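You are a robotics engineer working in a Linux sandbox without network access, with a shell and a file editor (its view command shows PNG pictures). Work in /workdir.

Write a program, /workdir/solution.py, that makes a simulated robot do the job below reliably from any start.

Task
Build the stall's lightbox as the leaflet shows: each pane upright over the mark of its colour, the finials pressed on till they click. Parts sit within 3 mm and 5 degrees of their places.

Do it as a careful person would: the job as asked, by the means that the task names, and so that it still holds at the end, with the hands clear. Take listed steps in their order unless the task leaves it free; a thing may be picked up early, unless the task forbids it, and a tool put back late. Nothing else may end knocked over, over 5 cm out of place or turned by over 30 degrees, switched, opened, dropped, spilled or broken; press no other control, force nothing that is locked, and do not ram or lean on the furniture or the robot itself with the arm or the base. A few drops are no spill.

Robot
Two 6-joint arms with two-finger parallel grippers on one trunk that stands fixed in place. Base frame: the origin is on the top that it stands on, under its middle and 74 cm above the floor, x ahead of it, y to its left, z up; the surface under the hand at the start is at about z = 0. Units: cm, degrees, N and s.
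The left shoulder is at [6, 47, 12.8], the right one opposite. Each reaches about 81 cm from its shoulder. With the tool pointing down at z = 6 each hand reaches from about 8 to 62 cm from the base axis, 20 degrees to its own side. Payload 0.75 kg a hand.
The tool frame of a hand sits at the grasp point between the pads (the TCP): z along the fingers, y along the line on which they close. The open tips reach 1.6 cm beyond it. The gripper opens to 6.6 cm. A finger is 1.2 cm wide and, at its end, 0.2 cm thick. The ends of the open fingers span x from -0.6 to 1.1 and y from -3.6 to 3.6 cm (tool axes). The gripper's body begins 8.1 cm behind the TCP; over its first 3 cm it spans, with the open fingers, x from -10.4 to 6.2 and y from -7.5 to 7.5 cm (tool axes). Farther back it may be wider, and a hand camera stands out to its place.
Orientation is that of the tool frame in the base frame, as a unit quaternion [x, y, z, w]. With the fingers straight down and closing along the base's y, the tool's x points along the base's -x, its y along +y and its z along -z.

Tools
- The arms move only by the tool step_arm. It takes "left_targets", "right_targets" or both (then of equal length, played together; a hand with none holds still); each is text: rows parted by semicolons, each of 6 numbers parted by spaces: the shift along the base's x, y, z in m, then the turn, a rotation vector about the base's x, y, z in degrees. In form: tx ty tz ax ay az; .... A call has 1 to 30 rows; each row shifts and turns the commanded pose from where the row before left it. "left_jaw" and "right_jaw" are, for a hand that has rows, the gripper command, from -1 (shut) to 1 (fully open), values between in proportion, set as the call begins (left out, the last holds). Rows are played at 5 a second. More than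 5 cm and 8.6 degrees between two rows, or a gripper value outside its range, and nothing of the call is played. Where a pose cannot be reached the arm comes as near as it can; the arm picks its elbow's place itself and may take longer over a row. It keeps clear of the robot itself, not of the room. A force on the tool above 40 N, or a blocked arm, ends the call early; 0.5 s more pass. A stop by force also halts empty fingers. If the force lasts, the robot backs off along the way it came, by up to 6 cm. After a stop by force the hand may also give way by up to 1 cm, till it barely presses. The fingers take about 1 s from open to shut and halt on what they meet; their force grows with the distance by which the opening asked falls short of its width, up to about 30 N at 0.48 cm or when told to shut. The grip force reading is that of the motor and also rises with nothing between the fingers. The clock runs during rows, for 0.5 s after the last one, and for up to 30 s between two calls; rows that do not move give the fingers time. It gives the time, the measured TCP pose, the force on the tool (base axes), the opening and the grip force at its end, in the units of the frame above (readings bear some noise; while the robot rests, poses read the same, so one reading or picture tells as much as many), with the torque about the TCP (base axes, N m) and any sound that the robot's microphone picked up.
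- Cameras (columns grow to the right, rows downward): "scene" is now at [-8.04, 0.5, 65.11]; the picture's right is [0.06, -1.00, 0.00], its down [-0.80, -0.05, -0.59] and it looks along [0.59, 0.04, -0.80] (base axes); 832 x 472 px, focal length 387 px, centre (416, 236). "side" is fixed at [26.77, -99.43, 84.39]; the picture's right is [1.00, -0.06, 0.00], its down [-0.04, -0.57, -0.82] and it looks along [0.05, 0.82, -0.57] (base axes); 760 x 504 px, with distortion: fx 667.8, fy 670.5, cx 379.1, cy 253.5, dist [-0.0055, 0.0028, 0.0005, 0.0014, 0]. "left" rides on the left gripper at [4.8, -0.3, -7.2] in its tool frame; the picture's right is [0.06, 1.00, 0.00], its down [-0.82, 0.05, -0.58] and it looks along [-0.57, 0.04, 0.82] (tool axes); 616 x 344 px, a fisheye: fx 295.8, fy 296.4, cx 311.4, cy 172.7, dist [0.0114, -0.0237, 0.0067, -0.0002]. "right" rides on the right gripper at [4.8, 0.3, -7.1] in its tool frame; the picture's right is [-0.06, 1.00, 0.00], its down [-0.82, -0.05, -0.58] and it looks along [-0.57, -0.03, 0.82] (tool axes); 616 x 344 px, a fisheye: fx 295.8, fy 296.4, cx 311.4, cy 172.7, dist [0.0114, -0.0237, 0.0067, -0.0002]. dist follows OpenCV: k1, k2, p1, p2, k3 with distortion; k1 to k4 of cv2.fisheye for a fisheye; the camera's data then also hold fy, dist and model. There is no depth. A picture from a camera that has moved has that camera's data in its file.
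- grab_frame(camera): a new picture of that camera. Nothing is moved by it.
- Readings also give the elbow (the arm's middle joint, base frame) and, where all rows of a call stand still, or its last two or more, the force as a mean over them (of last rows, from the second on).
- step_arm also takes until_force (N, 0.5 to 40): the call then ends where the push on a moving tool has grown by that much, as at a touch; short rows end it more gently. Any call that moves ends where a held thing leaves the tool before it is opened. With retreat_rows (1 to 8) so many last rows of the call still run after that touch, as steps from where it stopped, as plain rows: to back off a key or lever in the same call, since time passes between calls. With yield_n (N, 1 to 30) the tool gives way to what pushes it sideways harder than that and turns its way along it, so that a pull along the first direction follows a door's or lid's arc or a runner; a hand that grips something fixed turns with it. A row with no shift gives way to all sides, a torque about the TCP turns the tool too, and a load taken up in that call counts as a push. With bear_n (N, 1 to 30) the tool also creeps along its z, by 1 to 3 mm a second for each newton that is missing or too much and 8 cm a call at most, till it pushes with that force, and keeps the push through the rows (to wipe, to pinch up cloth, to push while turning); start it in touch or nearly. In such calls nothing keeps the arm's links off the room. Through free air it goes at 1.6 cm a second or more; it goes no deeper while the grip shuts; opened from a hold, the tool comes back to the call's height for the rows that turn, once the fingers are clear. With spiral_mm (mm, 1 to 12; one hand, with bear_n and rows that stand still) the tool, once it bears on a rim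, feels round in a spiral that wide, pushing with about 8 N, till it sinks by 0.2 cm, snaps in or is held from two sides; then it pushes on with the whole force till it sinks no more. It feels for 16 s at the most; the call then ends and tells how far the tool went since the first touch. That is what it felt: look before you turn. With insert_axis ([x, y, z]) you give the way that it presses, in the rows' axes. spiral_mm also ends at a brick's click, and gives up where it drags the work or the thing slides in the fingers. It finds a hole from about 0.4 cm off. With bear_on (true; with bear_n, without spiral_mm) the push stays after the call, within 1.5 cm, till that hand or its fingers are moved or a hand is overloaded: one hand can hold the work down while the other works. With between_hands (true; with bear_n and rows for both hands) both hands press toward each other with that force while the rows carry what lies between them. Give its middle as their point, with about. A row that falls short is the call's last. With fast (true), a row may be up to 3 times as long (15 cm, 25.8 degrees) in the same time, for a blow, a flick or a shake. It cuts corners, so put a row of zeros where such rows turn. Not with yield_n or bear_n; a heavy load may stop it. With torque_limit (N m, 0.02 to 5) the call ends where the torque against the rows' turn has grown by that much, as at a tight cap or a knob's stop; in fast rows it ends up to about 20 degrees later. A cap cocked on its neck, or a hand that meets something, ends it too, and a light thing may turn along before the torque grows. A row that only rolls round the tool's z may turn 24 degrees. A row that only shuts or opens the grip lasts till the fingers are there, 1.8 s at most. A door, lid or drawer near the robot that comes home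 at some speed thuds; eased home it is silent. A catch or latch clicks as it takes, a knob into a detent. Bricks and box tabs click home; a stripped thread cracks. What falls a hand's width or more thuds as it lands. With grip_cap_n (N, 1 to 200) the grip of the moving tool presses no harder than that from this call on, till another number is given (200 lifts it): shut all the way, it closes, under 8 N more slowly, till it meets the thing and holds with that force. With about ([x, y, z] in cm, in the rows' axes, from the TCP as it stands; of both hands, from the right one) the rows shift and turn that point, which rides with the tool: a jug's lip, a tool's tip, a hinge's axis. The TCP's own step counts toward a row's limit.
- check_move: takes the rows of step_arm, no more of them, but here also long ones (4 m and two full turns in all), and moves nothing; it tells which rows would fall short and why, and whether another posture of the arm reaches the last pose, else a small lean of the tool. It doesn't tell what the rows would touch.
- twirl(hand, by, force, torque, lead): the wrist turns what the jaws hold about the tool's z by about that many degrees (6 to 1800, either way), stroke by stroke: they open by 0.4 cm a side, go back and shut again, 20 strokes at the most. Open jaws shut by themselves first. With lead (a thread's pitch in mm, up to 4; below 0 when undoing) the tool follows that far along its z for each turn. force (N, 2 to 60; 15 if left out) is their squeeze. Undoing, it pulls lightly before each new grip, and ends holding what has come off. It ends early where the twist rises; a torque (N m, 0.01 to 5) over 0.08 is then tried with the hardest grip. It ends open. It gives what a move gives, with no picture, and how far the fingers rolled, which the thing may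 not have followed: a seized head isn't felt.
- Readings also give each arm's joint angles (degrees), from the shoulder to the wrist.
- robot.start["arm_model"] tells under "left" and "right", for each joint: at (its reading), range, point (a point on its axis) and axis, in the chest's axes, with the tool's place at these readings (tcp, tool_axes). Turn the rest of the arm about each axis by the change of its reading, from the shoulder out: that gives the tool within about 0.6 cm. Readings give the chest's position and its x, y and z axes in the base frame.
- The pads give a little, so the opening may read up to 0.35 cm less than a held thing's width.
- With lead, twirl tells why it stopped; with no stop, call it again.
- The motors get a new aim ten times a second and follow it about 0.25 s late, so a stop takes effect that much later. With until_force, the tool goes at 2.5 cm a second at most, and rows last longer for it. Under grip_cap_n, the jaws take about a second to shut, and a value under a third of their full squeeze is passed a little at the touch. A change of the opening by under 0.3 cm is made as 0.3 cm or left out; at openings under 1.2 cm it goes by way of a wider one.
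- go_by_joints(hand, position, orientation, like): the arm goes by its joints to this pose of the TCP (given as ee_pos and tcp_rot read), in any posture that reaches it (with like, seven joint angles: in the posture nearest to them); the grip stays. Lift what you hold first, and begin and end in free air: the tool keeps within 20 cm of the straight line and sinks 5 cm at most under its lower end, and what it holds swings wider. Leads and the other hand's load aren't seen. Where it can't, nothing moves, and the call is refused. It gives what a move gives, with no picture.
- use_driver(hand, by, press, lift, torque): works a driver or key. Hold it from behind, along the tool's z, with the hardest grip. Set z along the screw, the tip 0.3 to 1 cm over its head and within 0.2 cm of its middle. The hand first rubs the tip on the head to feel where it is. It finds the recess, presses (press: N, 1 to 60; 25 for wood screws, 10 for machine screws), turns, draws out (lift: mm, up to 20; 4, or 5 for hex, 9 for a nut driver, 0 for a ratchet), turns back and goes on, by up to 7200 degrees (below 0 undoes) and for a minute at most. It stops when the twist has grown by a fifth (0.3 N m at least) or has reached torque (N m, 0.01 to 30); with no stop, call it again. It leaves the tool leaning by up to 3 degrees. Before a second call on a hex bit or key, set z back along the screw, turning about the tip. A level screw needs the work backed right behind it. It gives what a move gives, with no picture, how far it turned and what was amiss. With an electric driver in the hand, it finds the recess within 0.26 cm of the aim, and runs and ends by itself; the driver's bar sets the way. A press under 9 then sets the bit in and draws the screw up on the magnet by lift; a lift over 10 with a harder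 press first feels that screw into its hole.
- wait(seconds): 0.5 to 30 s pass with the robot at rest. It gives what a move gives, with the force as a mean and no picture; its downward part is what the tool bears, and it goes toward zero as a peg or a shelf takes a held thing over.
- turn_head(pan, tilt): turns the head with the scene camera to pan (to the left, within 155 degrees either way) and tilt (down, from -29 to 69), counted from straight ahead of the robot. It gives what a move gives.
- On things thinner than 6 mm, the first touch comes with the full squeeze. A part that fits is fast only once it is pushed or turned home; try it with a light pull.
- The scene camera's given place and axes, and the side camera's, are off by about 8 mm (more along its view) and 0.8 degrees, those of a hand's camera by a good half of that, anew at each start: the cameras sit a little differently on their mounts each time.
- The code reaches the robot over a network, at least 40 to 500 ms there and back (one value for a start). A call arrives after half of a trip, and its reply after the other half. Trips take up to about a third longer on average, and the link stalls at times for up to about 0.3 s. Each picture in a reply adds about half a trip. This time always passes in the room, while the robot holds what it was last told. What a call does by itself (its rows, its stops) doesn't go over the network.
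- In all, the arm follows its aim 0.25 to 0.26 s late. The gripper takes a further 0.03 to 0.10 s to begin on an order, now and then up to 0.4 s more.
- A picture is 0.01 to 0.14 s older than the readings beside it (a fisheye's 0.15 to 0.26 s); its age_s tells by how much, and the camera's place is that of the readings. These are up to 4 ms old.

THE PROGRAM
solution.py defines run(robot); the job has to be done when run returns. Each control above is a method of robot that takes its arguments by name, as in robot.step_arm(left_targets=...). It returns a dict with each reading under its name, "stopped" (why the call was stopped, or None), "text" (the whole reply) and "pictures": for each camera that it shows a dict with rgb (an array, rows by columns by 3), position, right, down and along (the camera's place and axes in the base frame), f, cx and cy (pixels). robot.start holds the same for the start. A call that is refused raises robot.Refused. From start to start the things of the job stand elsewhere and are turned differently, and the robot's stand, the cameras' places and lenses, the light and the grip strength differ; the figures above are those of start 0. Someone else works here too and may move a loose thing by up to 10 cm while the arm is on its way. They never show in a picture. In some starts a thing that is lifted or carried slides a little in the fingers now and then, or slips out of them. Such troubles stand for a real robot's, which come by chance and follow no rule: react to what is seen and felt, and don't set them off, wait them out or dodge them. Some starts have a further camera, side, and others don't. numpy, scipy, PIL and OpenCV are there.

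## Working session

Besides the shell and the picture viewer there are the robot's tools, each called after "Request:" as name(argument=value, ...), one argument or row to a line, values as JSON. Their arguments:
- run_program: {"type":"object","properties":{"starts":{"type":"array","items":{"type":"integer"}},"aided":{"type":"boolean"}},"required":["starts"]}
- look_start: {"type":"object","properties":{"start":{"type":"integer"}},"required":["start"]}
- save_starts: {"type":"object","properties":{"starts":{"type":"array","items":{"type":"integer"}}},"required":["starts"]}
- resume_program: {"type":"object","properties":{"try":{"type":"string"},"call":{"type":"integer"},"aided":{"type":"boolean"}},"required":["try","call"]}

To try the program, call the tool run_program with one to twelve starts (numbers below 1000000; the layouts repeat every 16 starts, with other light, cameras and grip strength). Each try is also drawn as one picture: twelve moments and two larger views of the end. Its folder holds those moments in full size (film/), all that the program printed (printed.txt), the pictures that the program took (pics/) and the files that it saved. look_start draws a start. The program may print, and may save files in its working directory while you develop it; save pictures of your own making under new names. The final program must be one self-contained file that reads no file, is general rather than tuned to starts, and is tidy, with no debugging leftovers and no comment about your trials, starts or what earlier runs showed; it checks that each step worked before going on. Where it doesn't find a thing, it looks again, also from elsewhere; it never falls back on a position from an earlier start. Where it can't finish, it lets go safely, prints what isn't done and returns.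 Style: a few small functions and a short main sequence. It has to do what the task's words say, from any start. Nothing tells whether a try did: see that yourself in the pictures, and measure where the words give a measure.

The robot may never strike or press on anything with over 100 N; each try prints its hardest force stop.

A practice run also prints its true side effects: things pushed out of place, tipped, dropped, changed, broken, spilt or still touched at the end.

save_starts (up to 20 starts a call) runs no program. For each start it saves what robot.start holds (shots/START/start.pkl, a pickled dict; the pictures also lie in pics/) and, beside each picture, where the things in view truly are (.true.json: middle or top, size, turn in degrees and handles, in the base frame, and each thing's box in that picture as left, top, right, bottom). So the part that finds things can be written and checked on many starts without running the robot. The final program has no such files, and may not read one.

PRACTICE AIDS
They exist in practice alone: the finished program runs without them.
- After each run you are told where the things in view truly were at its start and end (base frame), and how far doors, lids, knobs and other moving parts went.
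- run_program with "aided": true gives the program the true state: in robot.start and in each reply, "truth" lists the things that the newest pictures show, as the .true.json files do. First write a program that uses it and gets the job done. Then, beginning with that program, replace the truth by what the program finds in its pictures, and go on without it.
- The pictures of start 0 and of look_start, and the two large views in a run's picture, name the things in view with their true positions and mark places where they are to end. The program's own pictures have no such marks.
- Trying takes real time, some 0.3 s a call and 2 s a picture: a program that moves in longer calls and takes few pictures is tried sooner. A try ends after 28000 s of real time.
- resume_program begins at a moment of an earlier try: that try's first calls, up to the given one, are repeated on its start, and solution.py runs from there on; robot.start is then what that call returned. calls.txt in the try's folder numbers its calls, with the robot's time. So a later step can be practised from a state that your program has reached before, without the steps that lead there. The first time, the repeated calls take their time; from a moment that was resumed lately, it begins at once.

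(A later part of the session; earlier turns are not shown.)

```bash
cd /workdir; cat src/f_survey.py
```

```text
# ---------------------------------------------------------------- finding things

def patches(view, paint, z, step=0.25, extent=(30, 60)):
    """Connected patches of a paint, as seen on level z: an array of x and y for each, largest first."""
    cells = grid(step, *extent, 0) + [0, 0, z]
    pixels = view.pixels(cells)
    mask = (sample(view.painted(paint), pixels) > 0.5) & view.frames(pixels)
    count, labels = cv2.connectedComponents(np.uint8(mask).reshape(2 * int(extent[0] / step) + 1, -1))
    return sorted((cells[labels.ravel() == k, :2] for k in range(1, count)), key=len, reverse=True)


def square_pose(patch):
    """Pose of the smallest rectangle round a patch, turned by at most 45 degrees."""
    centre, _, yaw = cv2.minAreaRect(np.float32(patch))
    return shift(*centre) @ turn(2, (yaw + 45) % 90 - 45)


def find_plinth(bench):
    """Sets the plinth's frame from a scene picture; False if that does not show it."""
    view = bench.overview()
    view.pose, view.spread = shift(-35) @ view.pose, FIXED
    candidates = []
    for patch in patches(view, 'red', PLINTH_TOP)[:5]:
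        plinth = Plinth()
        plinth.pose, plinth.spread = square_pose(patch), np.r_[2, 2, 2, 0.01, 0.01, 5]
        search([view], plinth, [], np.vstack([np.diag([1.2, 1.2, 0, 0, 0, 2]), np.r_[1.5 * view.pose[:3, 2], 0, 0, 0]]), (0.5, 0.3, 0.25))
        adjust([view], [plinth], reaches=(3, 2))
        candidates.append(plinth)
    best = max(candidates, key=lambda p: p.support, default=None)
    if best is None or best.fit < 0.4:
        return False
    bench.head = inv(best.pose) @ shift(-35)
    # What lifts the plinth off the table is the camera's error along its view, which the arms do not share.
    for arm in bench.arms:
        arm.base = inv(shift(*-view.pose[:3, 2] * best.pose[2, 3] / view.pose[2, 2]) @ best.pose) @ shift(-35)
    return True


def sight_plinth(bench, view):
    """Keeps a camera pose that was fitted to the plinth, for the calibration of its arm."""
    if bench.plinth.support > 60 and bench.plinth.fit > 0.6:
        view.arm.sightings.append((view.arm.q, view.pose, view.doubt))
        calibrate(view.arm)
        return True
    return False


def sight_fingers(arm, view):
    own = copy.copy(view)
    own.pose, own.spread, own.balls, own.fingers = np.eye(4), FIXED, np.zeros((0, 4)), 0 * view.fingers
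    tips = Fingertips(inv(arm.nominal_mount), arm.gap)
    search([own], tips, [], np.diag([0.5, 0.5, 1, 0, 0, 0]), (0.3, 0.2, 0.12))
    adjust([own], [tips], reaches=(8, 4, 2))
    if tips.fit > 0.7:
        arm.finger_sightings = [(tips.pose, tips.doubt)]


def calibrate_on_plinth(bench, arm):
    """Shows the plinth to the arm's camera from postures that differ widely, and returns these views."""
    options = bench.viewpoints(arm, (0, 0, PLINTH_TOP), (26, 29, 32), (45, 55, 65, 75), 14)
    options = options[bench.room(arm, options, FLOOR, balls=bench.body(arm.partner)) > 5]
    been, views = [arm.aim], []
    for _ in range(8):
        apart = cdist(options * [2, 1, 1, 1, 1, 1], np.array(been) * [2, 1, 1, 1, 1, 1])
        been.append(options[(np.minimum(apart.min(1), 70) - 0.3 * apart[:, -1]).argmax() if been[1:] else apart.argmin()])
        bench.travel(arm, been[-1])
        view = bench.look(arm)
        seems = Plinth()
        search([view], seems, [], np.diag([1.5, 1.5, 0, 0, 0, 2]), (0.5, 0.4, 0.3))
        view.pose, view.spread = inv(seems.pose) @ view.pose, np.r_[1, 1, 1, 3, 3, 3]
        adjust([view], [bench.plinth], reaches=(8, 5, 3, 2))
        sight_fingers(arm, view)
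        if sight_plinth(bench, view):
            views.append(view)
        if len(views) >= 4 and arm.finger_sightings:
            return views
    raise Trouble('the %s camera could not be calibrated' % arm.name)


def tour(bench):
    """Pictures of all the room in which parts may lie."""
    views = []
    for side in (1, -1):
        for x, y, z, slant in ((-13, 10, 1, 0.3), (-12, 27, 1, 0.3), (3, 28, 2, 0.2), (4, 26, 7, 0.9)):
            direction = np.array([-slant, 0, 1]) + bench.random.normal(0, 0.1, 3)
            views += bench.inspect(grid(4, 8, 12, 0) + [x, side * y, z], direction, (27, 32))
    for arm in bench.arms:
        bench.park(arm)
    return views + [bench.overview()]


def retrace(bench):
    """Pictures of where the parts that were lost were last seen, and of the ground there."""
    views = []
    for part, aside in itertools.product(bench.lost, (-0.5, 0.5)):
        below = grid(4, 8, 8, 0) + part.middle * [1, 1, 0] + 2 * Z
        views += bench.inspect(np.vstack([below, cuboid(part.boxes()[0])]), np.array([-0.4, aside, 1]), (25, 30))
    return views


def read_marks(views):
    """The colour of the mark on each side of the plinth."""
    seen = []
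    for Q in QUARTERS:
        points = apply(Q, grid(1, 0, 2, 0) + [6.59, 0, PLINTH_TOP])
        seen.append(np.median(np.vstack([sample(v.rgb, v.pixels(points))[v.shows(points)] for v in views]), axis=0))
    return min(itertools.permutations(COLOURS),
               key=lambda order: norm(np.diff(np.log(np.divide(seen, [PAINTS[colour][1][2] for colour in order])))))


# Points in a part that show one paint from most sides; the first is looked for first.
SIGNS = {
    'roof': [((0, 0, 4.2), 'brass')] + [((x, y, 0.6), 'red') for x in (-6.6, 0, 6.6) for y in (-6.6, 6.6)],
    'pane': [((0, y, z), None) for z in (11.9, 7, 2.6) for y in (-4.6, 4.6)],
    'post': [((x, x, z), 'wood') for z in (8, 4, 13) for x in (-0.5, 0.5)] + [((0, 0, 15), 'brass')],
    'candle': [((0, 0, 5.5), 'flame')],
    'finial': [((0, 0, 1.2), 'brass')],
}
# Points beside a part that do not show that paint.
BESIDE = {
    'roof': [(x, y, 0.6) for x, y in ((-9, 0), (9, 0), (0, -9), (0, 9))],
    'pane': [(0, y, z) for y, z in ((-6, 11), (6, 11), (-6, 5), (6, 5), (-3, 13.7), (3, 13.7))],
    'post': [(x, y, 8) for x, y in ((-2, 0), (2, 0), (0, -2), (0, 2))],
    'candle': [(x, y, 5.5) for x, y in ((-1.5, 0), (1.5, 0), (0, -1.5), (0, 1.5))],
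    'finial': [(0, -2, 1.2), (0, 2, 1.2), (0, 0, -1), (0, 0, 3.4)],
}
KIT = [('roof', None, 1)] + [('pane', colour, 1) for colour in COLOURS] + [('post', None, 4), ('finial', None, 4), ('candle', None, 1)]
SURE, LIKELY = 0.78, 0.6


def merit(part):
    return (part.standing + part.fit / 2) * min(1, part.support / (20 if part.kind == 'finial' else 45))


def lying(kind):
    return shift(z=WIDTH[kind] / 2) @ turn(1, 90)


def ground(points, others):
    """The height of the table, the board, the plinth or the lightbox's roof at each point."""
    slabs = FLOOR + [box for other in others if other.placed for box in other.boxes() if box[1][0] > 7]
    return np.max([(np.abs(points - T[:3, 3]) < half)[:, :2].all(1) * (T[2, 3] + half[2]) for T, half in slabs], axis=0)


def paint_at(views, points, paint):
    """How well the views that frame each point agree that it has this paint."""
    total, count = 0, 2
    for view in views:
        pixels = view.pixels(points)
        weight = view.frames(pixels)
        total, count = total + weight * sample(view.painted(paint, 1.5), pixels), count + weight
    return total / count


def sharpest(views, points, boxes, count=5):
    """The views that show these points largest."""
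    size = [view.shows(points, boxes).mean() * view.focal[0] / norm(points.mean(0) - view.eye) for view in views]
    return [views[k] for k in np.argsort(size)[::-1][:count] if size[k] > 0]


def without(view, boxes):
    """The view with these boxes masked out."""
    view = copy.copy(view)
    view.fingers = view.fingers.copy()
    for T, half in boxes:
        corners = cuboid((T, half + 0.3))
        if angle(corners - view.eye, view.pose[:3, 2]).max() < 75:
            cv2.fillConvexPoly(view.fingers, cv2.convexHull(np.int32(view.pixels(corners))), 1)
    return view


def hunches(views, kind, colour, others):
    """Where the paint suggests such a part: for each of the likeliest spots, the poses that it may have there."""
    signs = [(np.array(point, float), paint or colour) for point, paint in SIGNS[kind]]
    cells, poses = grid(0.5, 32, 52, 0) - 11 * X, []
    cells = cells[box_distance(cells + 2 * Z, FURNITURE[1:]).min(1) > 0.5]
    cells[:, 2] = ground(cells, others)
    taken = [box for other in others for box in other.boxes()]
    views = [without(view, taken) for view in views]
    for attitude in [np.eye(4)] + [lying(kind)] * (kind != 'roof'):
        anchor = apply(attitude, signs[0][0])
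        spots = cells[box_distance(cells + anchor[2] * Z, taken).min(1) > 0.4]
        spots = spots[np.argsort(-paint_at(views, spots + anchor[2] * Z, signs[0][1]))[:800]]
        yaws = np.arange(0, 360, 15.0 if signs[1:] else 30.0 if attitude[2, 2] < 0.5 else 360)
        poses.append((nudge(np.c_[spots, 0 * spots])[:, None] @ turn(2, yaws) @ shift(*-anchor[:2]) @ attitude).reshape(-1, 4, 4))
    poses = np.vstack(poses)
    score = np.mean([paint_at(views, apply(poses, [point])[:, 0], paint) for point, paint in signs], axis=0)
    score -= 0.7 * np.mean([paint_at(views, apply(poses, [point])[:, 0], signs[len(signs) // 2][1]) for point in BESIDE[kind]], axis=0)
    middles = apply(poses, [np.mean([point for point, _ in signs], axis=0)])[:, 0]
    score[box_distance(middles * [1, 1, 0] + 2 * Z, FURNITURE[1:]).min(1) < 1] = 0
    for _ in range(6):
        best = score.argmax()
        if score[best] < 0.05:
            return
        yield poses[best]
        score[norm(middles - middles[best], axis=1) < 1.8] = 0


def variants(kind, pose, others):
    """Poses that are easily taken for this one."""
    if kind in ('roof', 'pane'):
        return [pose]
    if kind == 'post':
        return pose @ turn(2, np.arange(-30, 60, 15.0))
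    sign = np.array(SIGNS[kind][0][0], float)
    spot = apply(pose, sign)[None] * [1, 1, 0]
    spot = shift(*spot[0, :2], ground(spot, others)[0])
    lies = turn(2, np.arange(0, 360, 30.0)) @ shift(-sign[2]) @ lying(kind)
    return spot @ np.vstack([lies, [np.eye(4)]])


def swings(part, sizes):
    """Shifts of these sizes along x, y and z, and turns round them about the part's middle."""
    lever = part.pose[:3, 3] - part.middle
    return np.block([[np.eye(3), np.zeros((3, 3))], [np.cross(np.radians(np.eye(3)), lever), np.eye(3)]]) * np.c_[sizes]


def pin_down(views, kind, colour, pose, others):
    """The part that fits the views best near this pose; `standing` tells how well it stands out."""
    trials = [Part(kind, T, colour) for T in variants(kind, pose, others)]
    corners = np.vstack([cuboid(box) for box in trials[-1].boxes()])
    views = sharpest(views, corners, [box for other in others for box in other.boxes()])
    shifts = nudge(np.pad(grid(0.25, 1, 1, 0), ((0, 0), (0, 3))))
    for part in trials:
        scores = contrast(views, part, others, shifts @ part.pose, 0.3)
        part.pose, part.standing = shifts[scores.argmax()] @ part.pose, scores.max()
    trials = sorted(trials, key=lambda part: -part.standing)[:3]
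    for part in trials:
        tilt = 7 if kind == 'candle' else 3
        part.spread = np.r_[0.4, 0.4, 0.2 if kind in ('candle', 'roof') else 0.06, tilt, tilt, 10]
        search(views, part, others, swings(part, part.spread), (0.5, 0.3, 0.2))
        adjust([copy.copy(view) for view in views], [part], others, (4, 2))
        part.standing = contrast(views, part, others, part.pose[None], 0.3)[0]
    return max(trials, key=merit)


def find(bench, views, kind, colour):
    """The likeliest part of this kind that is not yet known, or None."""
    others = bench.others(None)
    found = [pin_down(views, kind, colour, part.pose, others) for part in bench.lost if (part.kind, part.colour) == (kind, colour)]
    for pose in hunches(views, kind, colour, others):
        part = pin_down(views, kind, colour, pose, others)
        if box_distance(part.middle, [box for other in others for box in other.boxes()]).min() > 0.15:
            found.append(part)
            if merit(part) > SURE:
                break
    return max(found, key=merit, default=None)


def stripes(view, post, others):
    """For each face of a post: 1 if the view shows a groove on it, as a brass or a dark band, -1 if it is plain, else 0."""
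    verdicts, boxes = np.zeros(4), [box for other in others for box in other.boxes()]
    heights = np.arange(3.5, 14, 0.5)
    spine = apply(post.pose, np.outer(heights, Z))
    if norm(spine.mean(0) - view.eye) > 32 or view.shows(spine, boxes).mean() < 0.3:
        return verdicts
    seems = Part('post', post.pose)
    search([view], seems, others, np.diag([0.3, 0.3, 0, 0, 0, 0]), (0.4, 0.25))
    for k, face in enumerate(seems.pose @ QUARTERS):
        points = apply(face, [[0.8, y, z] for z in heights for y in np.linspace(-0.6, 0.6, 9)])
        rows = view.shows(points, boxes).reshape(-1, 9).all(1)
        if abs(heading(apply(inv(face), view.eye))) < 42 and rows.sum() > 4:
            rgb = np.log(sample(view.rgb, view.pixels(points)).reshape(-1, 9, 3)[rows] + 0.02)
            across = np.median([rgb[..., 2] - rgb[..., 0], rgb[..., 0]], axis=1)
            dips = np.minimum(across[:, :3].max(1), across[:, -3:].max(1)) - across[:, 3:6].min(1)
            verdicts[k] = 1 * (dips > [0.6, 1.2]).any() - 1 * (np.ptp(across[:, 1:-1], axis=1).max() < 0.3)
    return verdicts


def grooved(views, post, others):
    """For each face of a post: 1 if the views tell that it has a groove, -1 if the face opposite has, else 0."""
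    votes = sum((stripes(view, post, others) for view in views), np.zeros(4))
    return np.sign(votes - np.roll(votes, 2))


def find_grooves(bench, views, post):
    """Looks at a post's faces till it is known which two have the grooves, and turns its frame to match."""
    others = bench.others(post)
    for attempt in range(8):
        seems = pin_down(views, 'post', None, post.pose, others)
        post.pose = seems.pose if merit(seems) > LIKELY else post.pose
        verdicts = grooved(views, post, others)
        if verdicts.all():
            post.pose = post.pose @ QUARTERS[(verdicts + np.roll(verdicts, -1)).argmax()]
            post.examined = True
            return
        faces = (post.pose @ QUARTERS)[verdicts == 0]
        in_sight = faces[:, :3, 0] @ unit(np.array([-20, 0, 40]) - post.pose[:3, 3])
        face = faces[np.argmax(in_sight + attempt * bench.random.random(len(faces)))]
        aside = 0.25 * np.sign(face[0, 1]) * (-1) ** (attempt + 1)
        views += bench.inspect(apply(face, grid(1, 0, 0, 4) + [1, 0, 10]), face[:3, :3] @ [1, aside, 0.8], (17, 21, 25))
    raise Trouble('the grooves of a post cannot be made out')


def take_stock(bench):
    """Looks for the parts whose whereabouts are not known."""
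    def missing():
        return [(kind, colour) for kind, colour, count in KIT
                for _ in range(count - sum((part.kind, part.colour) == (kind, colour) for part in bench.parts))]

    views = []
    for look_round, enough in ((retrace, SURE), (tour, LIKELY)):
        views += look_round(bench) if missing() else []
        for kind, colour in missing() if views else []:
            part = find(bench, views, kind, colour)
            if part and merit(part) < SURE:
                views += bench.inspect(cuboid(part.boxes()[0]), np.array([-0.7, 0, 1]), (24, 29))
                part = find(bench, views, kind, colour)
            if part and merit(part) > enough:
                bench.parts.append(part)
    if missing():
        raise Trouble('the %s cannot be found' % Part(missing()[0][0], None, missing()[0][1]))
    bench.lost = []
    if bench.fixtures[0] is UNKNOWN:
        bench.fixtures = [box for part in bench.parts for box in part.holder()]
    for post in [part for part in bench.parts if part.kind == 'post' and not part.examined]:
        find_grooves(bench, views, post)
```

```bash
cd /workdir; cat src/d_vision.py
```

```text
# ---------------------------------------------------------------- seeing

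FIXED = np.full(6, 1e-4)
# How far a colour may stray from a paint, and the paint's shades from shadow to gloss, relative to white.
PAINTS = {
    'red': (0.24, [(0.42, 0.05, 0.05), (0.82, 0.17, 0.15), (0.82, 0.48, 0.44)]),
    'brass': (0.2, [(0.3, 0.19, 0.04), (0.8, 0.57, 0.12), (1.1, 0.98, 0.45)]),
    'wax': (0.2, [(0.45, 0.4, 0.32), (1.14, 1.12, 1.06)]),
    'flame': (0.2, [(0.45, 0.33, 0.12), (0.85, 0.7, 0.33), (1.05, 0.98, 0.55)]),
    'wood': (0.12, [(0.06, 0.025, 0.015), (0.2, 0.09, 0.05), (0.42, 0.25, 0.17)]),
    'black': (0.15, [(0, 0, 0), (0.25, 0.25, 0.25)]),
    'pink': (0.15, [(0.35, 0.13, 0.12), (0.5, 0.27, 0.3), (0.95, 0.64, 0.76), (1.04, 0.84, 0.97)]),
    'yellow': (0.18, [(0.44, 0.3, 0.11), (0.62, 0.54, 0.26), (0.95, 0.88, 0.47), (1.1, 1.06, 0.72)]),
    'orange': (0.18, [(0.42, 0.19, 0.04), (0.66, 0.38, 0.11), (0.97, 0.7, 0.24), (1.0, 0.8, 0.45), (1.12, 0.92, 0.44)]),
    'green': (0.2, [(0.22, 0.28, 0.07), (0.55, 0.76, 0.35), (0.86, 1.03, 0.64)]),
}


@functools.cache
def paint_table(paint):
    tolerance, shades = PAINTS[paint]
    colours = np.indices((64, 64, 64)).reshape(3, -1).T / 50
    shades = np.linspace(shades[:-1], shades[1:], 12).reshape(-1, 3)
    dim = np.eye(3) - 0.4 / 3
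    stray = KDTree(shades @ dim).query(colours @ dim)[0]
    return np.float32(np.clip(1.15 - stray / tolerance, 0, 1)).reshape(64, 64, 64)


def likeness(rgb, paint):
    """How well white-balanced colours match a paint, from 0 to 1."""
    cell = np.clip(rgb * 50 + 0.5, 0, 63).astype(int)
    return paint_table(paint)[cell[..., 0], cell[..., 1], cell[..., 2]]


def sample(image, pixels):
    flat = np.float32(pixels).reshape(-1, 2)
    flat = np.pad(flat, ((0, -len(flat) % 1000 + 1000), (0, 0))).reshape(-1, 1000, 2)
    found = cv2.remap(image, flat, None, cv2.INTER_LINEAR, borderMode=cv2.BORDER_REPLICATE)
    return found.reshape((-1,) + image.shape[2:])[:pixels.size // 2].reshape(pixels.shape[:-1] + image.shape[2:])


class View:
    """A white-balanced picture with the pose of its camera."""

    def __init__(self, picture, pose, spread, arm=None):
        rgb = np.float32(picture['rgb'])
        few = rgb[::4, ::4].reshape(-1, 3)
        self.rgb = rgb / np.median(few[few.min(1) >= np.percentile(few.min(1), 84)], axis=0)
        self.pose, self.spread, self.arm = pose, np.array(spread, float), arm
        self.focal = np.array([picture['f'], picture.get('fy', picture['f'])])
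        self.centre = np.array([picture['cx'], picture['cy']])
        self.bend = np.r_[picture['dist'][3::-1], 1] if picture.get('model') == 'fisheye' else None
        self.balls, self.fingers = np.zeros((0, 4)), np.zeros(rgb.shape[:2], np.uint8)
        self.carried, self.maps = {}, {}

    def of(self, thing):
        """This view, its camera moved along with a thing that has been carried on since."""
        view = copy.copy(self)
        view.pose = self.carried.get(thing, np.eye(4)) @ self.pose
        return view

    def cover_fingers(self, mount, gap):
        """Marks where the camera's own fingers are in the picture."""
        corners = np.vstack([FINGERTIP, FINGER_REST]) + [0, gap / 2, 0]
        rim = np.linspace(corners, np.roll(corners, -1, axis=0), 5, axis=1).reshape(-1, 3)
        self.fingers = np.zeros_like(self.fingers)
        for mirror in (1, -1):
            polygon = [np.int32(self.pixels(apply(self.pose @ inv(mount), rim * [1, mirror, 1])))]
            cv2.polylines(cv2.fillPoly(self.fingers, polygon, 1), polygon, True, 1, 7)

    @property
    def eye(self):
        return self.pose[:3, 3]

    def pixels(self, points):
        v = (points - self.eye) @ self.pose[:3, :3]
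        if self.bend is None:
            return v[..., :2] / np.maximum(v[..., 2:], 1e-3) * self.focal + self.centre
        t = np.arctan2(norm(v[..., :2], axis=-1), v[..., 2])
        return unit(v[..., :2]) * (t * np.polyval(self.bend, np.minimum(t * t, 2)))[..., None] * self.focal + self.centre

    def rays(self, pixels):
        w = (np.asarray(pixels, float) - self.centre) / self.focal
        r = norm(w, axis=-1, keepdims=True)
        t = np.arctan(r) if self.bend is None else r
        for _ in range(0 if self.bend is None else 5):
            t = r / np.polyval(self.bend, t * t)
        return np.concatenate([unit(w) * np.sin(t), np.cos(t)], -1) @ self.pose[:3, :3].T

    def on_level(self, pixels, z):
        rays = self.rays(pixels)
        return self.eye + rays * (z - self.eye[2]) / np.minimum(rays[..., 2:], -1e-3)

    def painted(self, paint, blur=0.0):
        """Where the picture shows a paint (without one, the picture itself), blurred by about so many pixels."""
        blur = 1.5 ** round(np.log(np.clip(blur, 0.2, 12)) / np.log(1.5))
        if len(self.maps) > 12:
            self.maps.clear()
        if (paint, 0) not in self.maps:
            self.maps[paint, 0] = likeness(self.rgb, paint) if paint else self.rgb
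        if (paint, blur) not in self.maps:
            self.maps[paint, blur] = cv2.GaussianBlur(self.maps[paint, 0], (0, 0), blur)
        return self.maps[paint, blur]

    def frames(self, pixels):
        """Which pixels lie in the picture, beside the camera's own fingers."""
        inside = ((pixels > 5) & (pixels < np.array(self.rgb.shape[1::-1]) - 6)).all(-1)
        return inside & (sample(self.fingers, pixels) == 0) & ((self.bend is None) | (norm(pixels - self.centre, axis=-1) < 300))

    def shows(self, points, boxes=()):
        """Which points are in the picture and not behind an arm or a box."""
        return self.frames(self.pixels(points)) & ~hidden(self.eye, points, self.balls, boxes)


def hidden(eye, points, balls, boxes):
    """Which points lie behind a sphere or a box, as seen from the eye."""
    rays, ranges = unit(points - eye), norm(points - eye, axis=1)[:, None]
    to_ball = balls[:, :3] - eye
    along = rays @ to_ball.T
    behind = ((along > 0) & (along < ranges + 0.3) & ((to_ball ** 2).sum(1) - along ** 2 < balls[:, 3] ** 2)).any(1)
    if not boxes:
        return behind
    T, half = np.array([b[0] for b in boxes]), np.array([b[1] for b in boxes]) - 0.04
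    local = np.einsum('bi,bij->bj', eye - T[:, :3, 3], T[:, :3, :3])
    slope = 1 / ((rays @ np.hstack(T[:, :3, :3])).reshape(len(points), -1, 3) + 1e-9)
    near, far = (-half - local) * slope, (half - local) * slope
    enter, leave = np.minimum(near, far).max(2), np.maximum(near, far).min(2)
    return behind | ((enter < leave) & (enter > 0) & (enter < ranges - 0.1)).any(1)


def along_edges(view, pose, starts, ends, spacing=4.0):
    """Points about `spacing` pixels apart on edges, and the edges' directions there."""
    lengths = norm(view.pixels(apply(pose, ends)) - view.pixels(apply(pose, starts)), axis=1)
    reach = np.r_[0, np.cumsum(np.minimum(lengths, 400))]
    marks = np.arange(spacing / 2, reach[-1], spacing)
    i = np.searchsorted(reach, marks) - 1
    share = (marks - reach[i]) / (reach[i + 1] - reach[i])
    keep = (lengths[i] < 12) | (np.minimum(share, 1 - share) * lengths[i] > 2)
    return (starts[i] + share[:, None] * (ends - starts)[i])[keep], unit(ends - starts)[i][keep]


def silhouette(view, pose, vertices):
    """Edges round a convex solid as the camera sees it, with the solid on their right in the picture."""
    v = apply(inv(view.pose) @ pose, vertices)
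    ahead = unit(unit(v).mean(0))
    right = unit(np.cross(Y, ahead))
    flat = np.c_[v @ right, v @ np.cross(ahead, right)] / (v @ ahead)[:, None]
    hull = cv2.convexHull(np.float32(flat * 1000), returnPoints=False)[:, 0]
    return vertices[hull], vertices[np.roll(hull, -1)]


def normals_in(view, points, directions):
    """Pixels of edge points, and the normals there that point away from the edge's right."""
    pixels = view.pixels(points)
    tangents = unit(view.pixels(points + 0.02 * directions) - pixels)
    return pixels, tangents[:, ::-1] * [1, -1]


def outline(view, thing, others=()):
    """The thing's visible edges: (points in its own frame, directions, paint on their right) each."""
    found = []
    for starts, ends, paint, boxes in thing.edges(view):
        points, directions = along_edges(view, thing.pose, starts, ends)
        if len(points):
            seen = view.shows(apply(thing.pose, points), boxes + [b for o in others if o is not thing for b in o.boxes()])
            if seen.any():
                found.append((points[seen], directions[seen], paint))
    return found


def trace(view, thing, others, reach):
    """Finds the thing's edges within `reach` pixels: points, pixels found, normals, and how many were sought."""
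    found, sought = [(np.zeros((0, 3)), np.zeros((0, 2)), np.zeros((0, 2)))], 0
    steps = np.arange(-reach - 3, reach + 3.01, 0.5)
    for points, directions, paint in outline(view, thing, others):
        pixels, normals = normals_in(view, apply(thing.pose, points), directions @ thing.pose[:3, :3].T)
        line = pixels[:, None] + steps[:, None] * normals[:, None]
        profile = np.mean([sample(view.rgb, line + d * normals[:, None, ::-1] * [1, -1]) for d in (-1.3, 0, 1.3)], axis=0)
        # The lens blurs linear light, so an edge lies where that changes fastest.
        sharp, slope = (norm(gaussian_filter1d(p, 1.6, axis=1, order=1), axis=2) for p in (profile ** 2.2, profile))
        match = likeness(profile, paint)
        before, at, after = sharp[:, 4:-6], sharp[:, 5:-5], sharp[:, 6:-4]
        inside, outside = np.maximum(match[:, :-10], match[:, 1:-9]), np.minimum(match[:, 8:-2], match[:, 10:])
        step = inside - outside * (0.3 if paint == 'wax' else 1)
        score = (at >= before) * (at > after) * step * np.minimum(slope[:, 5:-5] / 0.03, 1)
        rows, best = np.arange(len(points)), (score * (1 - 0.4 * (steps[5:-5] / reach) ** 2)).argmax(1)
        a, b, c = before[rows, best], at[rows, best], after[rows, best]
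        offset = steps[5 + best] + 0.25 * (a - c) / np.minimum(a - 2 * b + c, -1e-9)
        good = score[rows, best] > 0.25
        found.append((points[good], (pixels + offset[:, None] * normals)[good], normals[good]))
        sought += len(points)
    return [np.vstack(column) for column in zip(*found)] + [sought]


def adjust(views, things, others=(), reaches=(6, 3, 2)):
    """Moves cameras and things, within their spreads, till the things' edges fit the pictures.

    Each gets `doubt`, the covariance of its pose; each thing also `fit`, the share of its edge
    points that lie on an edge in the pictures, and `support`, their number.
    """
    items = list(views) + list(things)
    begin = [item.pose for item in items]
    prior = [inv(np.diag(i.spread ** 2) if np.ndim(i.spread) == 1 else i.spread) for i in items]
    slots = {id(item): slice(6 * k, 6 * k + 6) for k, item in enumerate(items)}
    for reach in reaches:
        traced = [(v, t, *trace(v.of(t), t, list(things) + list(others), reach)) for v in views for t in things]
        for _ in range(3):
            H, g = np.zeros((6 * len(items),) * 2), np.zeros(6 * len(items))
            for item, start, weight in zip(items, begin, prior):
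                s = slots[id(item)]
                H[s, s], g[s] = weight, weight @ gap_between(item.pose, start)
            hits = {id(t): np.zeros(2) for t in things}
            for view, thing, points, targets, normals, sought in traced:
                P = apply(thing.pose, points)
                at = view.of(thing).pixels(P + np.vstack([np.zeros(3), np.eye(3) * 0.01])[:, None])
                miss = ((targets - at[0]) * normals).sum(1)
                slope = ((at[1:] - at[0]) * normals).sum(2).T / 0.01
                J = np.zeros((len(P), len(g)))
                for item, sign in ((thing, 1), (view, -1)):
                    J[:, slots[id(item)]] = sign * np.c_[slope, np.radians(np.cross(P - item.pose[:3, 3], slope))]
                weight = 2.5 / (1 + len(P) / 80) / (1 + (miss / (0.3 * reach)) ** 2)
                # An outline may also look evenly swollen or shrunk by a fraction of a pixel.
                swell, firmness = J.T @ weight, weight.sum() + 10
                H += J.T @ (J * weight[:, None]) - np.outer(swell, swell) / firmness
                g += J.T @ (miss * weight) - swell * (miss @ weight) / firmness
                hits[id(thing)] += (np.abs(miss) < 1.3).sum(), sought
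            step = np.linalg.solve(H, g)
            for item in items:
                item.pose = moved(item.pose, step[slots[id(item)]])
    covariance = inv(H)
    for item in items:
        item.doubt = covariance[slots[id(item)], slots[id(item)]]
    for thing in things:
        thing.support, thing.fit = hits[id(thing)][0], hits[id(thing)][0] / max(1, hits[id(thing)][1])


def contrast(views, thing, others, poses, depth):
    """For poses near its own, how much more the thing's paint shows just inside its edges than just outside."""
    total, count = np.zeros(len(poses)), 1e-9
    for view in (v.of(thing) for v in views):
        for points, directions, paint in outline(view, thing, others):
            step = len(points) // 40 + 1
            rays = points[::step] - apply(inv(thing.pose), view.eye)
            out = depth * unit(np.cross(directions[::step], rays))
            blur = 0.5 * depth * view.focal[0] / norm(rays, axis=1).mean()
            pixels = view.pixels(apply(poses, np.vstack([points[::step] - out, points[::step] + out])))
            inside, outside = np.split(sample(view.painted(paint, blur), pixels), 2, axis=1)
            if paint == 'wax':
                # Wax is nearly as white as the board, so any change of shade counts.
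                change = norm(np.subtract(*np.split(sample(view.painted(None, blur), pixels), 2, axis=1)), axis=2)
                outside = outside * np.exp(-change / 0.25)
            total, count = total + step * (inside - outside).sum(1), count + step * len(rays)
    return total / count


def search(views, thing, others, ways, depths=(0.7, 0.4, 0.2)):
    """Moves a thing to where it stands out best; `ways` are rows of shift and turn, each a likely move."""
    start, best, random = thing.pose, np.zeros((1, len(ways))), np.random.default_rng(0)
    for k, depth in enumerate(depths):
        cloud = np.vstack([best, random.choice(best, 500) + random.normal(size=(500, len(ways))) * 0.4 ** k])
        poses = moved(start, cloud @ ways)
        score = contrast(views, thing, others, poses, depth) - 0.012 * (cloud ** 2).sum(1)
        best, thing.pose = cloud[np.argsort(-score)[:8]], poses[score.argmax()]
    return score.max()


def grid(step, *extents):
    """Shifts a step apart, up to these extents along x, y and z."""
    return np.array(list(itertools.product(*[np.arange(-int(e / step), int(e / step) + 1) * step for e in extents])))


def square(half_x, half_y, z, T=np.eye(4), inward=True):
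    """Edges of a level rectangle; seen from above, its inside (or else its outside) is on their right."""
    corners = apply(T, [[half_x, half_y, z], [half_x, -half_y, z], [-half_x, -half_y, z], [-half_x, half_y, z]])
    corners = corners if inward else corners[::-1]
    return corners, np.roll(corners, -1, axis=0)


class Plinth:
    """The plinth as a target: the edges of its colour marks, its sockets and its far corners."""
    pose, spread, placed = np.eye(4), FIXED, True

    def boxes(self):
        return [block(PLINTH_HALF, PLINTH_HALF, 0, PLINTH_TOP)]

    def edges(self, view):
        pieces = []
        for Q in turn(2, np.arange(4) * 90.0):
            far = apply(inv(self.pose @ Q), view.eye)[0] < 5
            starts, ends = square(0.545, 3.57, PLINTH_TOP, Q @ shift(6.59), False)
            pieces += [(starts[[0, 1, 3]], ends[[0, 1, 3]]) if far else (starts, ends),
                       square(0.66, 0.66, PLINTH_TOP, Q @ shift(PITCH, PITCH), False)]
            if far:
                rim = apply(Q, [[PLINTH_HALF, y, PLINTH_TOP] for y in (PLINTH_HALF, 4, -4, -PLINTH_HALF)])
                pieces.append((rim[::2], rim[1::2]))
        return [(*map(np.vstack, zip(*pieces)), 'red', [])]


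class Building(Plinth):
    """The plinth and the parts that are on it, as one target; only posts and roof add edges to it."""

    def __init__(self, parts):
        self.parts = parts

    def boxes(self, *but):
        return super().boxes() + [box for part in self.parts if part not in but for box in part.boxes()]

    def edges(self, view):
        pieces = [(*edge[:3], self.boxes()[1:]) for edge in super().edges(view)]
        for part in (part for part in self.parts if part.kind in ('post', 'roof')):
            around = self.boxes(part)
            pieces += [(apply(part.pose, starts), apply(part.pose, ends), paint, boxes + around)
                       for starts, ends, paint, boxes in part.edges(view)]
        return pieces


# The outline of a fingertip as its own camera sees it, in the tool frame, with y counted from the pad.
FINGERTIP = np.array([[1.32, 0.81, -0.31], [0.89, 0.0, 1.71], [-0.1, -0.04, 1.63], [-0.86, 0.12, -1.01]])
FINGER_REST = np.array([[-2.6, 0.3, -7], [-1, 7, -7.5], [3.6, 7, -5], [2.8, 3.4, -2.4], [1.9, 1.8, -2.3]])


class Fingertips:
    spread = np.r_[[0.8] * 3, [0.5] * 3]

    def __init__(self, pose, gap):
        self.pose, self.gap = pose, gap

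    def boxes(self):
        return []

    def edges(self, view):
        line = FINGERTIP + [0, self.gap / 2, 0]
        other = line[::-1] * [1, -1, 1]
        return [(np.vstack([line[1:], other[1:]]), np.vstack([line[:-1], other[:-1]]), 'black', [])]


def pose_miss(predicted, seen, doubt):
    return np.linalg.solve(np.linalg.cholesky(doubt), gap_between(predicted, seen))


def calibrate(arm):
    """Fits the arm's joint zeros, camera mount and foot to all that its camera has seen."""
    play = np.diag(np.r_[[0.1] * 3, [0.25] * 3] ** 2)

    def misses(error):
        mount = arm.mount(error)
        cameras = arm.tool(np.array([q for q, _, _ in arm.sightings]), error) @ mount
        return np.concatenate([error / CALIBRATION_SPREAD]
                              + [pose_miss(T, seen, doubt + play) for T, (_, seen, doubt) in zip(cameras, arm.sightings)]
                              + [pose_miss(inv(mount), seen, doubt + play / 25) for seen, doubt in arm.finger_sightings])

    arm.error = least_squares(misses, arm.error, loss='soft_l1', f_scale=2, max_nfev=25).x
```

```bash
cd /workdir; grep -h "Setback" runs/0*/printed.txt | sed 's/row [0-9]*/row N/; s/^[0-9. ]*//' | sort | uniq -c | sort -rn | head -40; echo; grep -l "left the tool" runs/0*/printed.txt; tail -75 runs/035_start96/calls.txt | tr '\n' ';'; ls runs/035_start96/pics | tail -50 | grep png | tr '\n' ' '
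```

```text
     36 Setback: the pink pane cannot be taken.
     20 Setback: no hand can bring the pink pane to its place.
     17 Setback: the finial is not in the fingers.
     14 Setback: the pink pane cannot be found.
     14 Setback: no hand can bring a candle to its place.
     10 Setback: the finial is not quite where it seemed to be.
      8 Setback: the finial cannot be made out in the fingers.
      8 Setback: no hand can bring a post to its place.
      8 Setback: no hand can bring a finial to its place.
      7 Setback: the left arm was stopped: stopped in row N (left hand): the held thing left the tool; the commanded pose is now the measured one.
      7 Setback: the finial is not where it was.
      6 Setback: the right arm was stopped: out of reach.
      6 Setback: the post has shifted in the fingers.
      5 Setback: the finial cannot be found.
      4 Setback: the right arm was stopped: stopped in row N (right hand): the held thing left the tool; the commanded pose is now the measured one.
      4 Setback: the post cannot be made out in the fingers.
      3 Setback: the right arm was stopped: stopped in row N (right hand): the force on the tool passed its limit at 46 N (the readings are from after the stop); the commanded pose is now the measured one.
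      3 Setback: the right arm was stopped: stopped in row N (right hand): the force on the tool passed its limit at 44 N (the readings are from after the stop); the commanded pose is now the measured one.
      3 Setback: the pink pane has shifted in the fingers.
      2 Setback: the yellow pane has shifted in the fingers.
      2 Setback: the right arm was stopped: stopped in row N (right hand): the force on the tool passed its limit at 49 N (the readings are from after the stop); the commanded pose is now the measured one.
      2 Setback: the right arm was stopped: stopped in row N (right hand): the force on the tool passed its limit at 48 N (the readings are from after the stop); the commanded pose is now the measured one.
      2 Setback: the right arm was stopped: stopped in row N (right hand): the force on the tool passed its limit at 47 N (the readings are from after the stop); the commanded pose is now the measured one.
      2 Setback: the right arm cannot get clear.
      2 Setback: the left arm was stopped: out of reach.
      2 Setback: the grooves of a post cannot be made out.
      2 Setback: the green pane has shifted in the fingers.
      2 Setback: the finial cannot be taken.
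      1 Setback: the yellow pane does not go down.
      1 Setback: the right arm was stopped: stopped in row N (right hand): the force on the tool passed its limit at 42 N (the readings are from after the stop); the commanded pose is now the measured one.
      1 Setback: the right arm was stopped: stopped in row N (right hand): the force on the tool passed its limit at 41 N (the readings are from after the stop); the commanded pose is now the measured one.
      1 Setback: the post is not where it was.
      1 Setback: the orange pane is not in the fingers.
      1 Setback: the grooves of the post face the wrong way.
      1 Setback: the green pane is not where it was.
      1 Setback: the green pane does not sit right.
      1 Setback: the finial is not in its place.
      1 Setback: the finial has shifted in the fingers.

runs/026_start0/printed.txt
runs/030_start48/printed.txt
runs/030_start56/printed.txt
runs/030_start57/printed.txt
runs/031_start71/printed.txt
runs/031_start75/printed.txt
runs/031_start77/printed.txt
runs/032_start84/printed.txt
runs/033_start83/printed.txt
runs/035_start101/printed.txt
runs/035_start106/printed.txt
runs/035_start96/printed.txt
529 1072.4 s step_arm;530 1073.8 s step_arm;531 1075.2 s step_arm;532 1078.0 s step_arm;533 1081.0 s step_arm;534 1081.1 s grab_frame;535 1086.0 s step_arm;536 1089.0 s step_arm;537 1089.1 s grab_frame;538 1095.2 s step_arm;539 1095.3 s grab_frame;540 1099.8 s step_arm;541 1099.9 s grab_frame;542 1104.2 s step_arm;543 1104.2 s grab_frame;544 1105.7 s step_arm;545 1105.8 s grab_frame;546 1109.1 s step_arm;547 1109.3 s grab_frame;548 1110.8 s step_arm;549 1110.9 s grab_frame;550 1114.2 s step_arm;551 1114.3 s grab_frame;552 1115.9 s step_arm;553 1116.0 s grab_frame;554 1119.3 s step_arm;555 1119.4 s grab_frame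;556 1120.9 s step_arm;557 1120.9 s grab_frame;558 1124.3 s step_arm;559 1124.4 s grab_frame;560 1125.9 s step_arm;561 1126.0 s grab_frame;562 1129.2 s step_arm;563 1129.3 s grab_frame;564 1130.8 s step_arm;565 1130.8 s grab_frame;566 1134.1 s step_arm;567 1134.2 s grab_frame;568 1135.6 s step_arm;569 1135.7 s grab_frame;570 1138.9 s step_arm;571 1139.0 s grab_frame;572 1140.5 s step_arm;573 1140.5 s grab_frame;574 1143.7 s step_arm;575 1143.7 s grab_frame;576 1145.2 s step_arm;577 1145.3 s grab_frame;578 1148.5 s step_arm;579 1148.5 s grab_frame;580 1150.0 s step_arm;581 1150.1 s grab_frame;582 1153.2 s step_arm;583 1153.3 s grab_frame;584 1154.7 s step_arm;585 1154.8 s grab_frame;586 1157.9 s step_arm;587 1158.0 s grab_frame;588 1159.4 s step_arm;589 1159.5 s grab_frame;590 1162.6 s step_arm;591 1162.6 s grab_frame;592 1164.5 s step_arm;593 1164.6 s grab_frame;594 1167.7 s step_arm;595 1167.8 s grab_frame;596 1169.7 s step_arm;597 1169.8 s grab_frame;598 1172.9 s step_arm;599 1173.0 s grab_frame;600 1174.4 s step_arm;601 1174.5 s grab_frame;602 1180.7 s step_arm;603 1184.7 s step_arm;606_left.png 608_right.png 610_left.png 612_right.png 614_left.png 616_right.png 618_left.png 620_right.png 622_left.png 624_right.png 626_left.png 628_right.png 630_left.png 632_right.png 634_left.png 636_right.png 638_left.png 640_right.png 642_left.png 645_right.png 647_left.png 649_right.png 651_left.png 653_right.png 655_left.png 
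```

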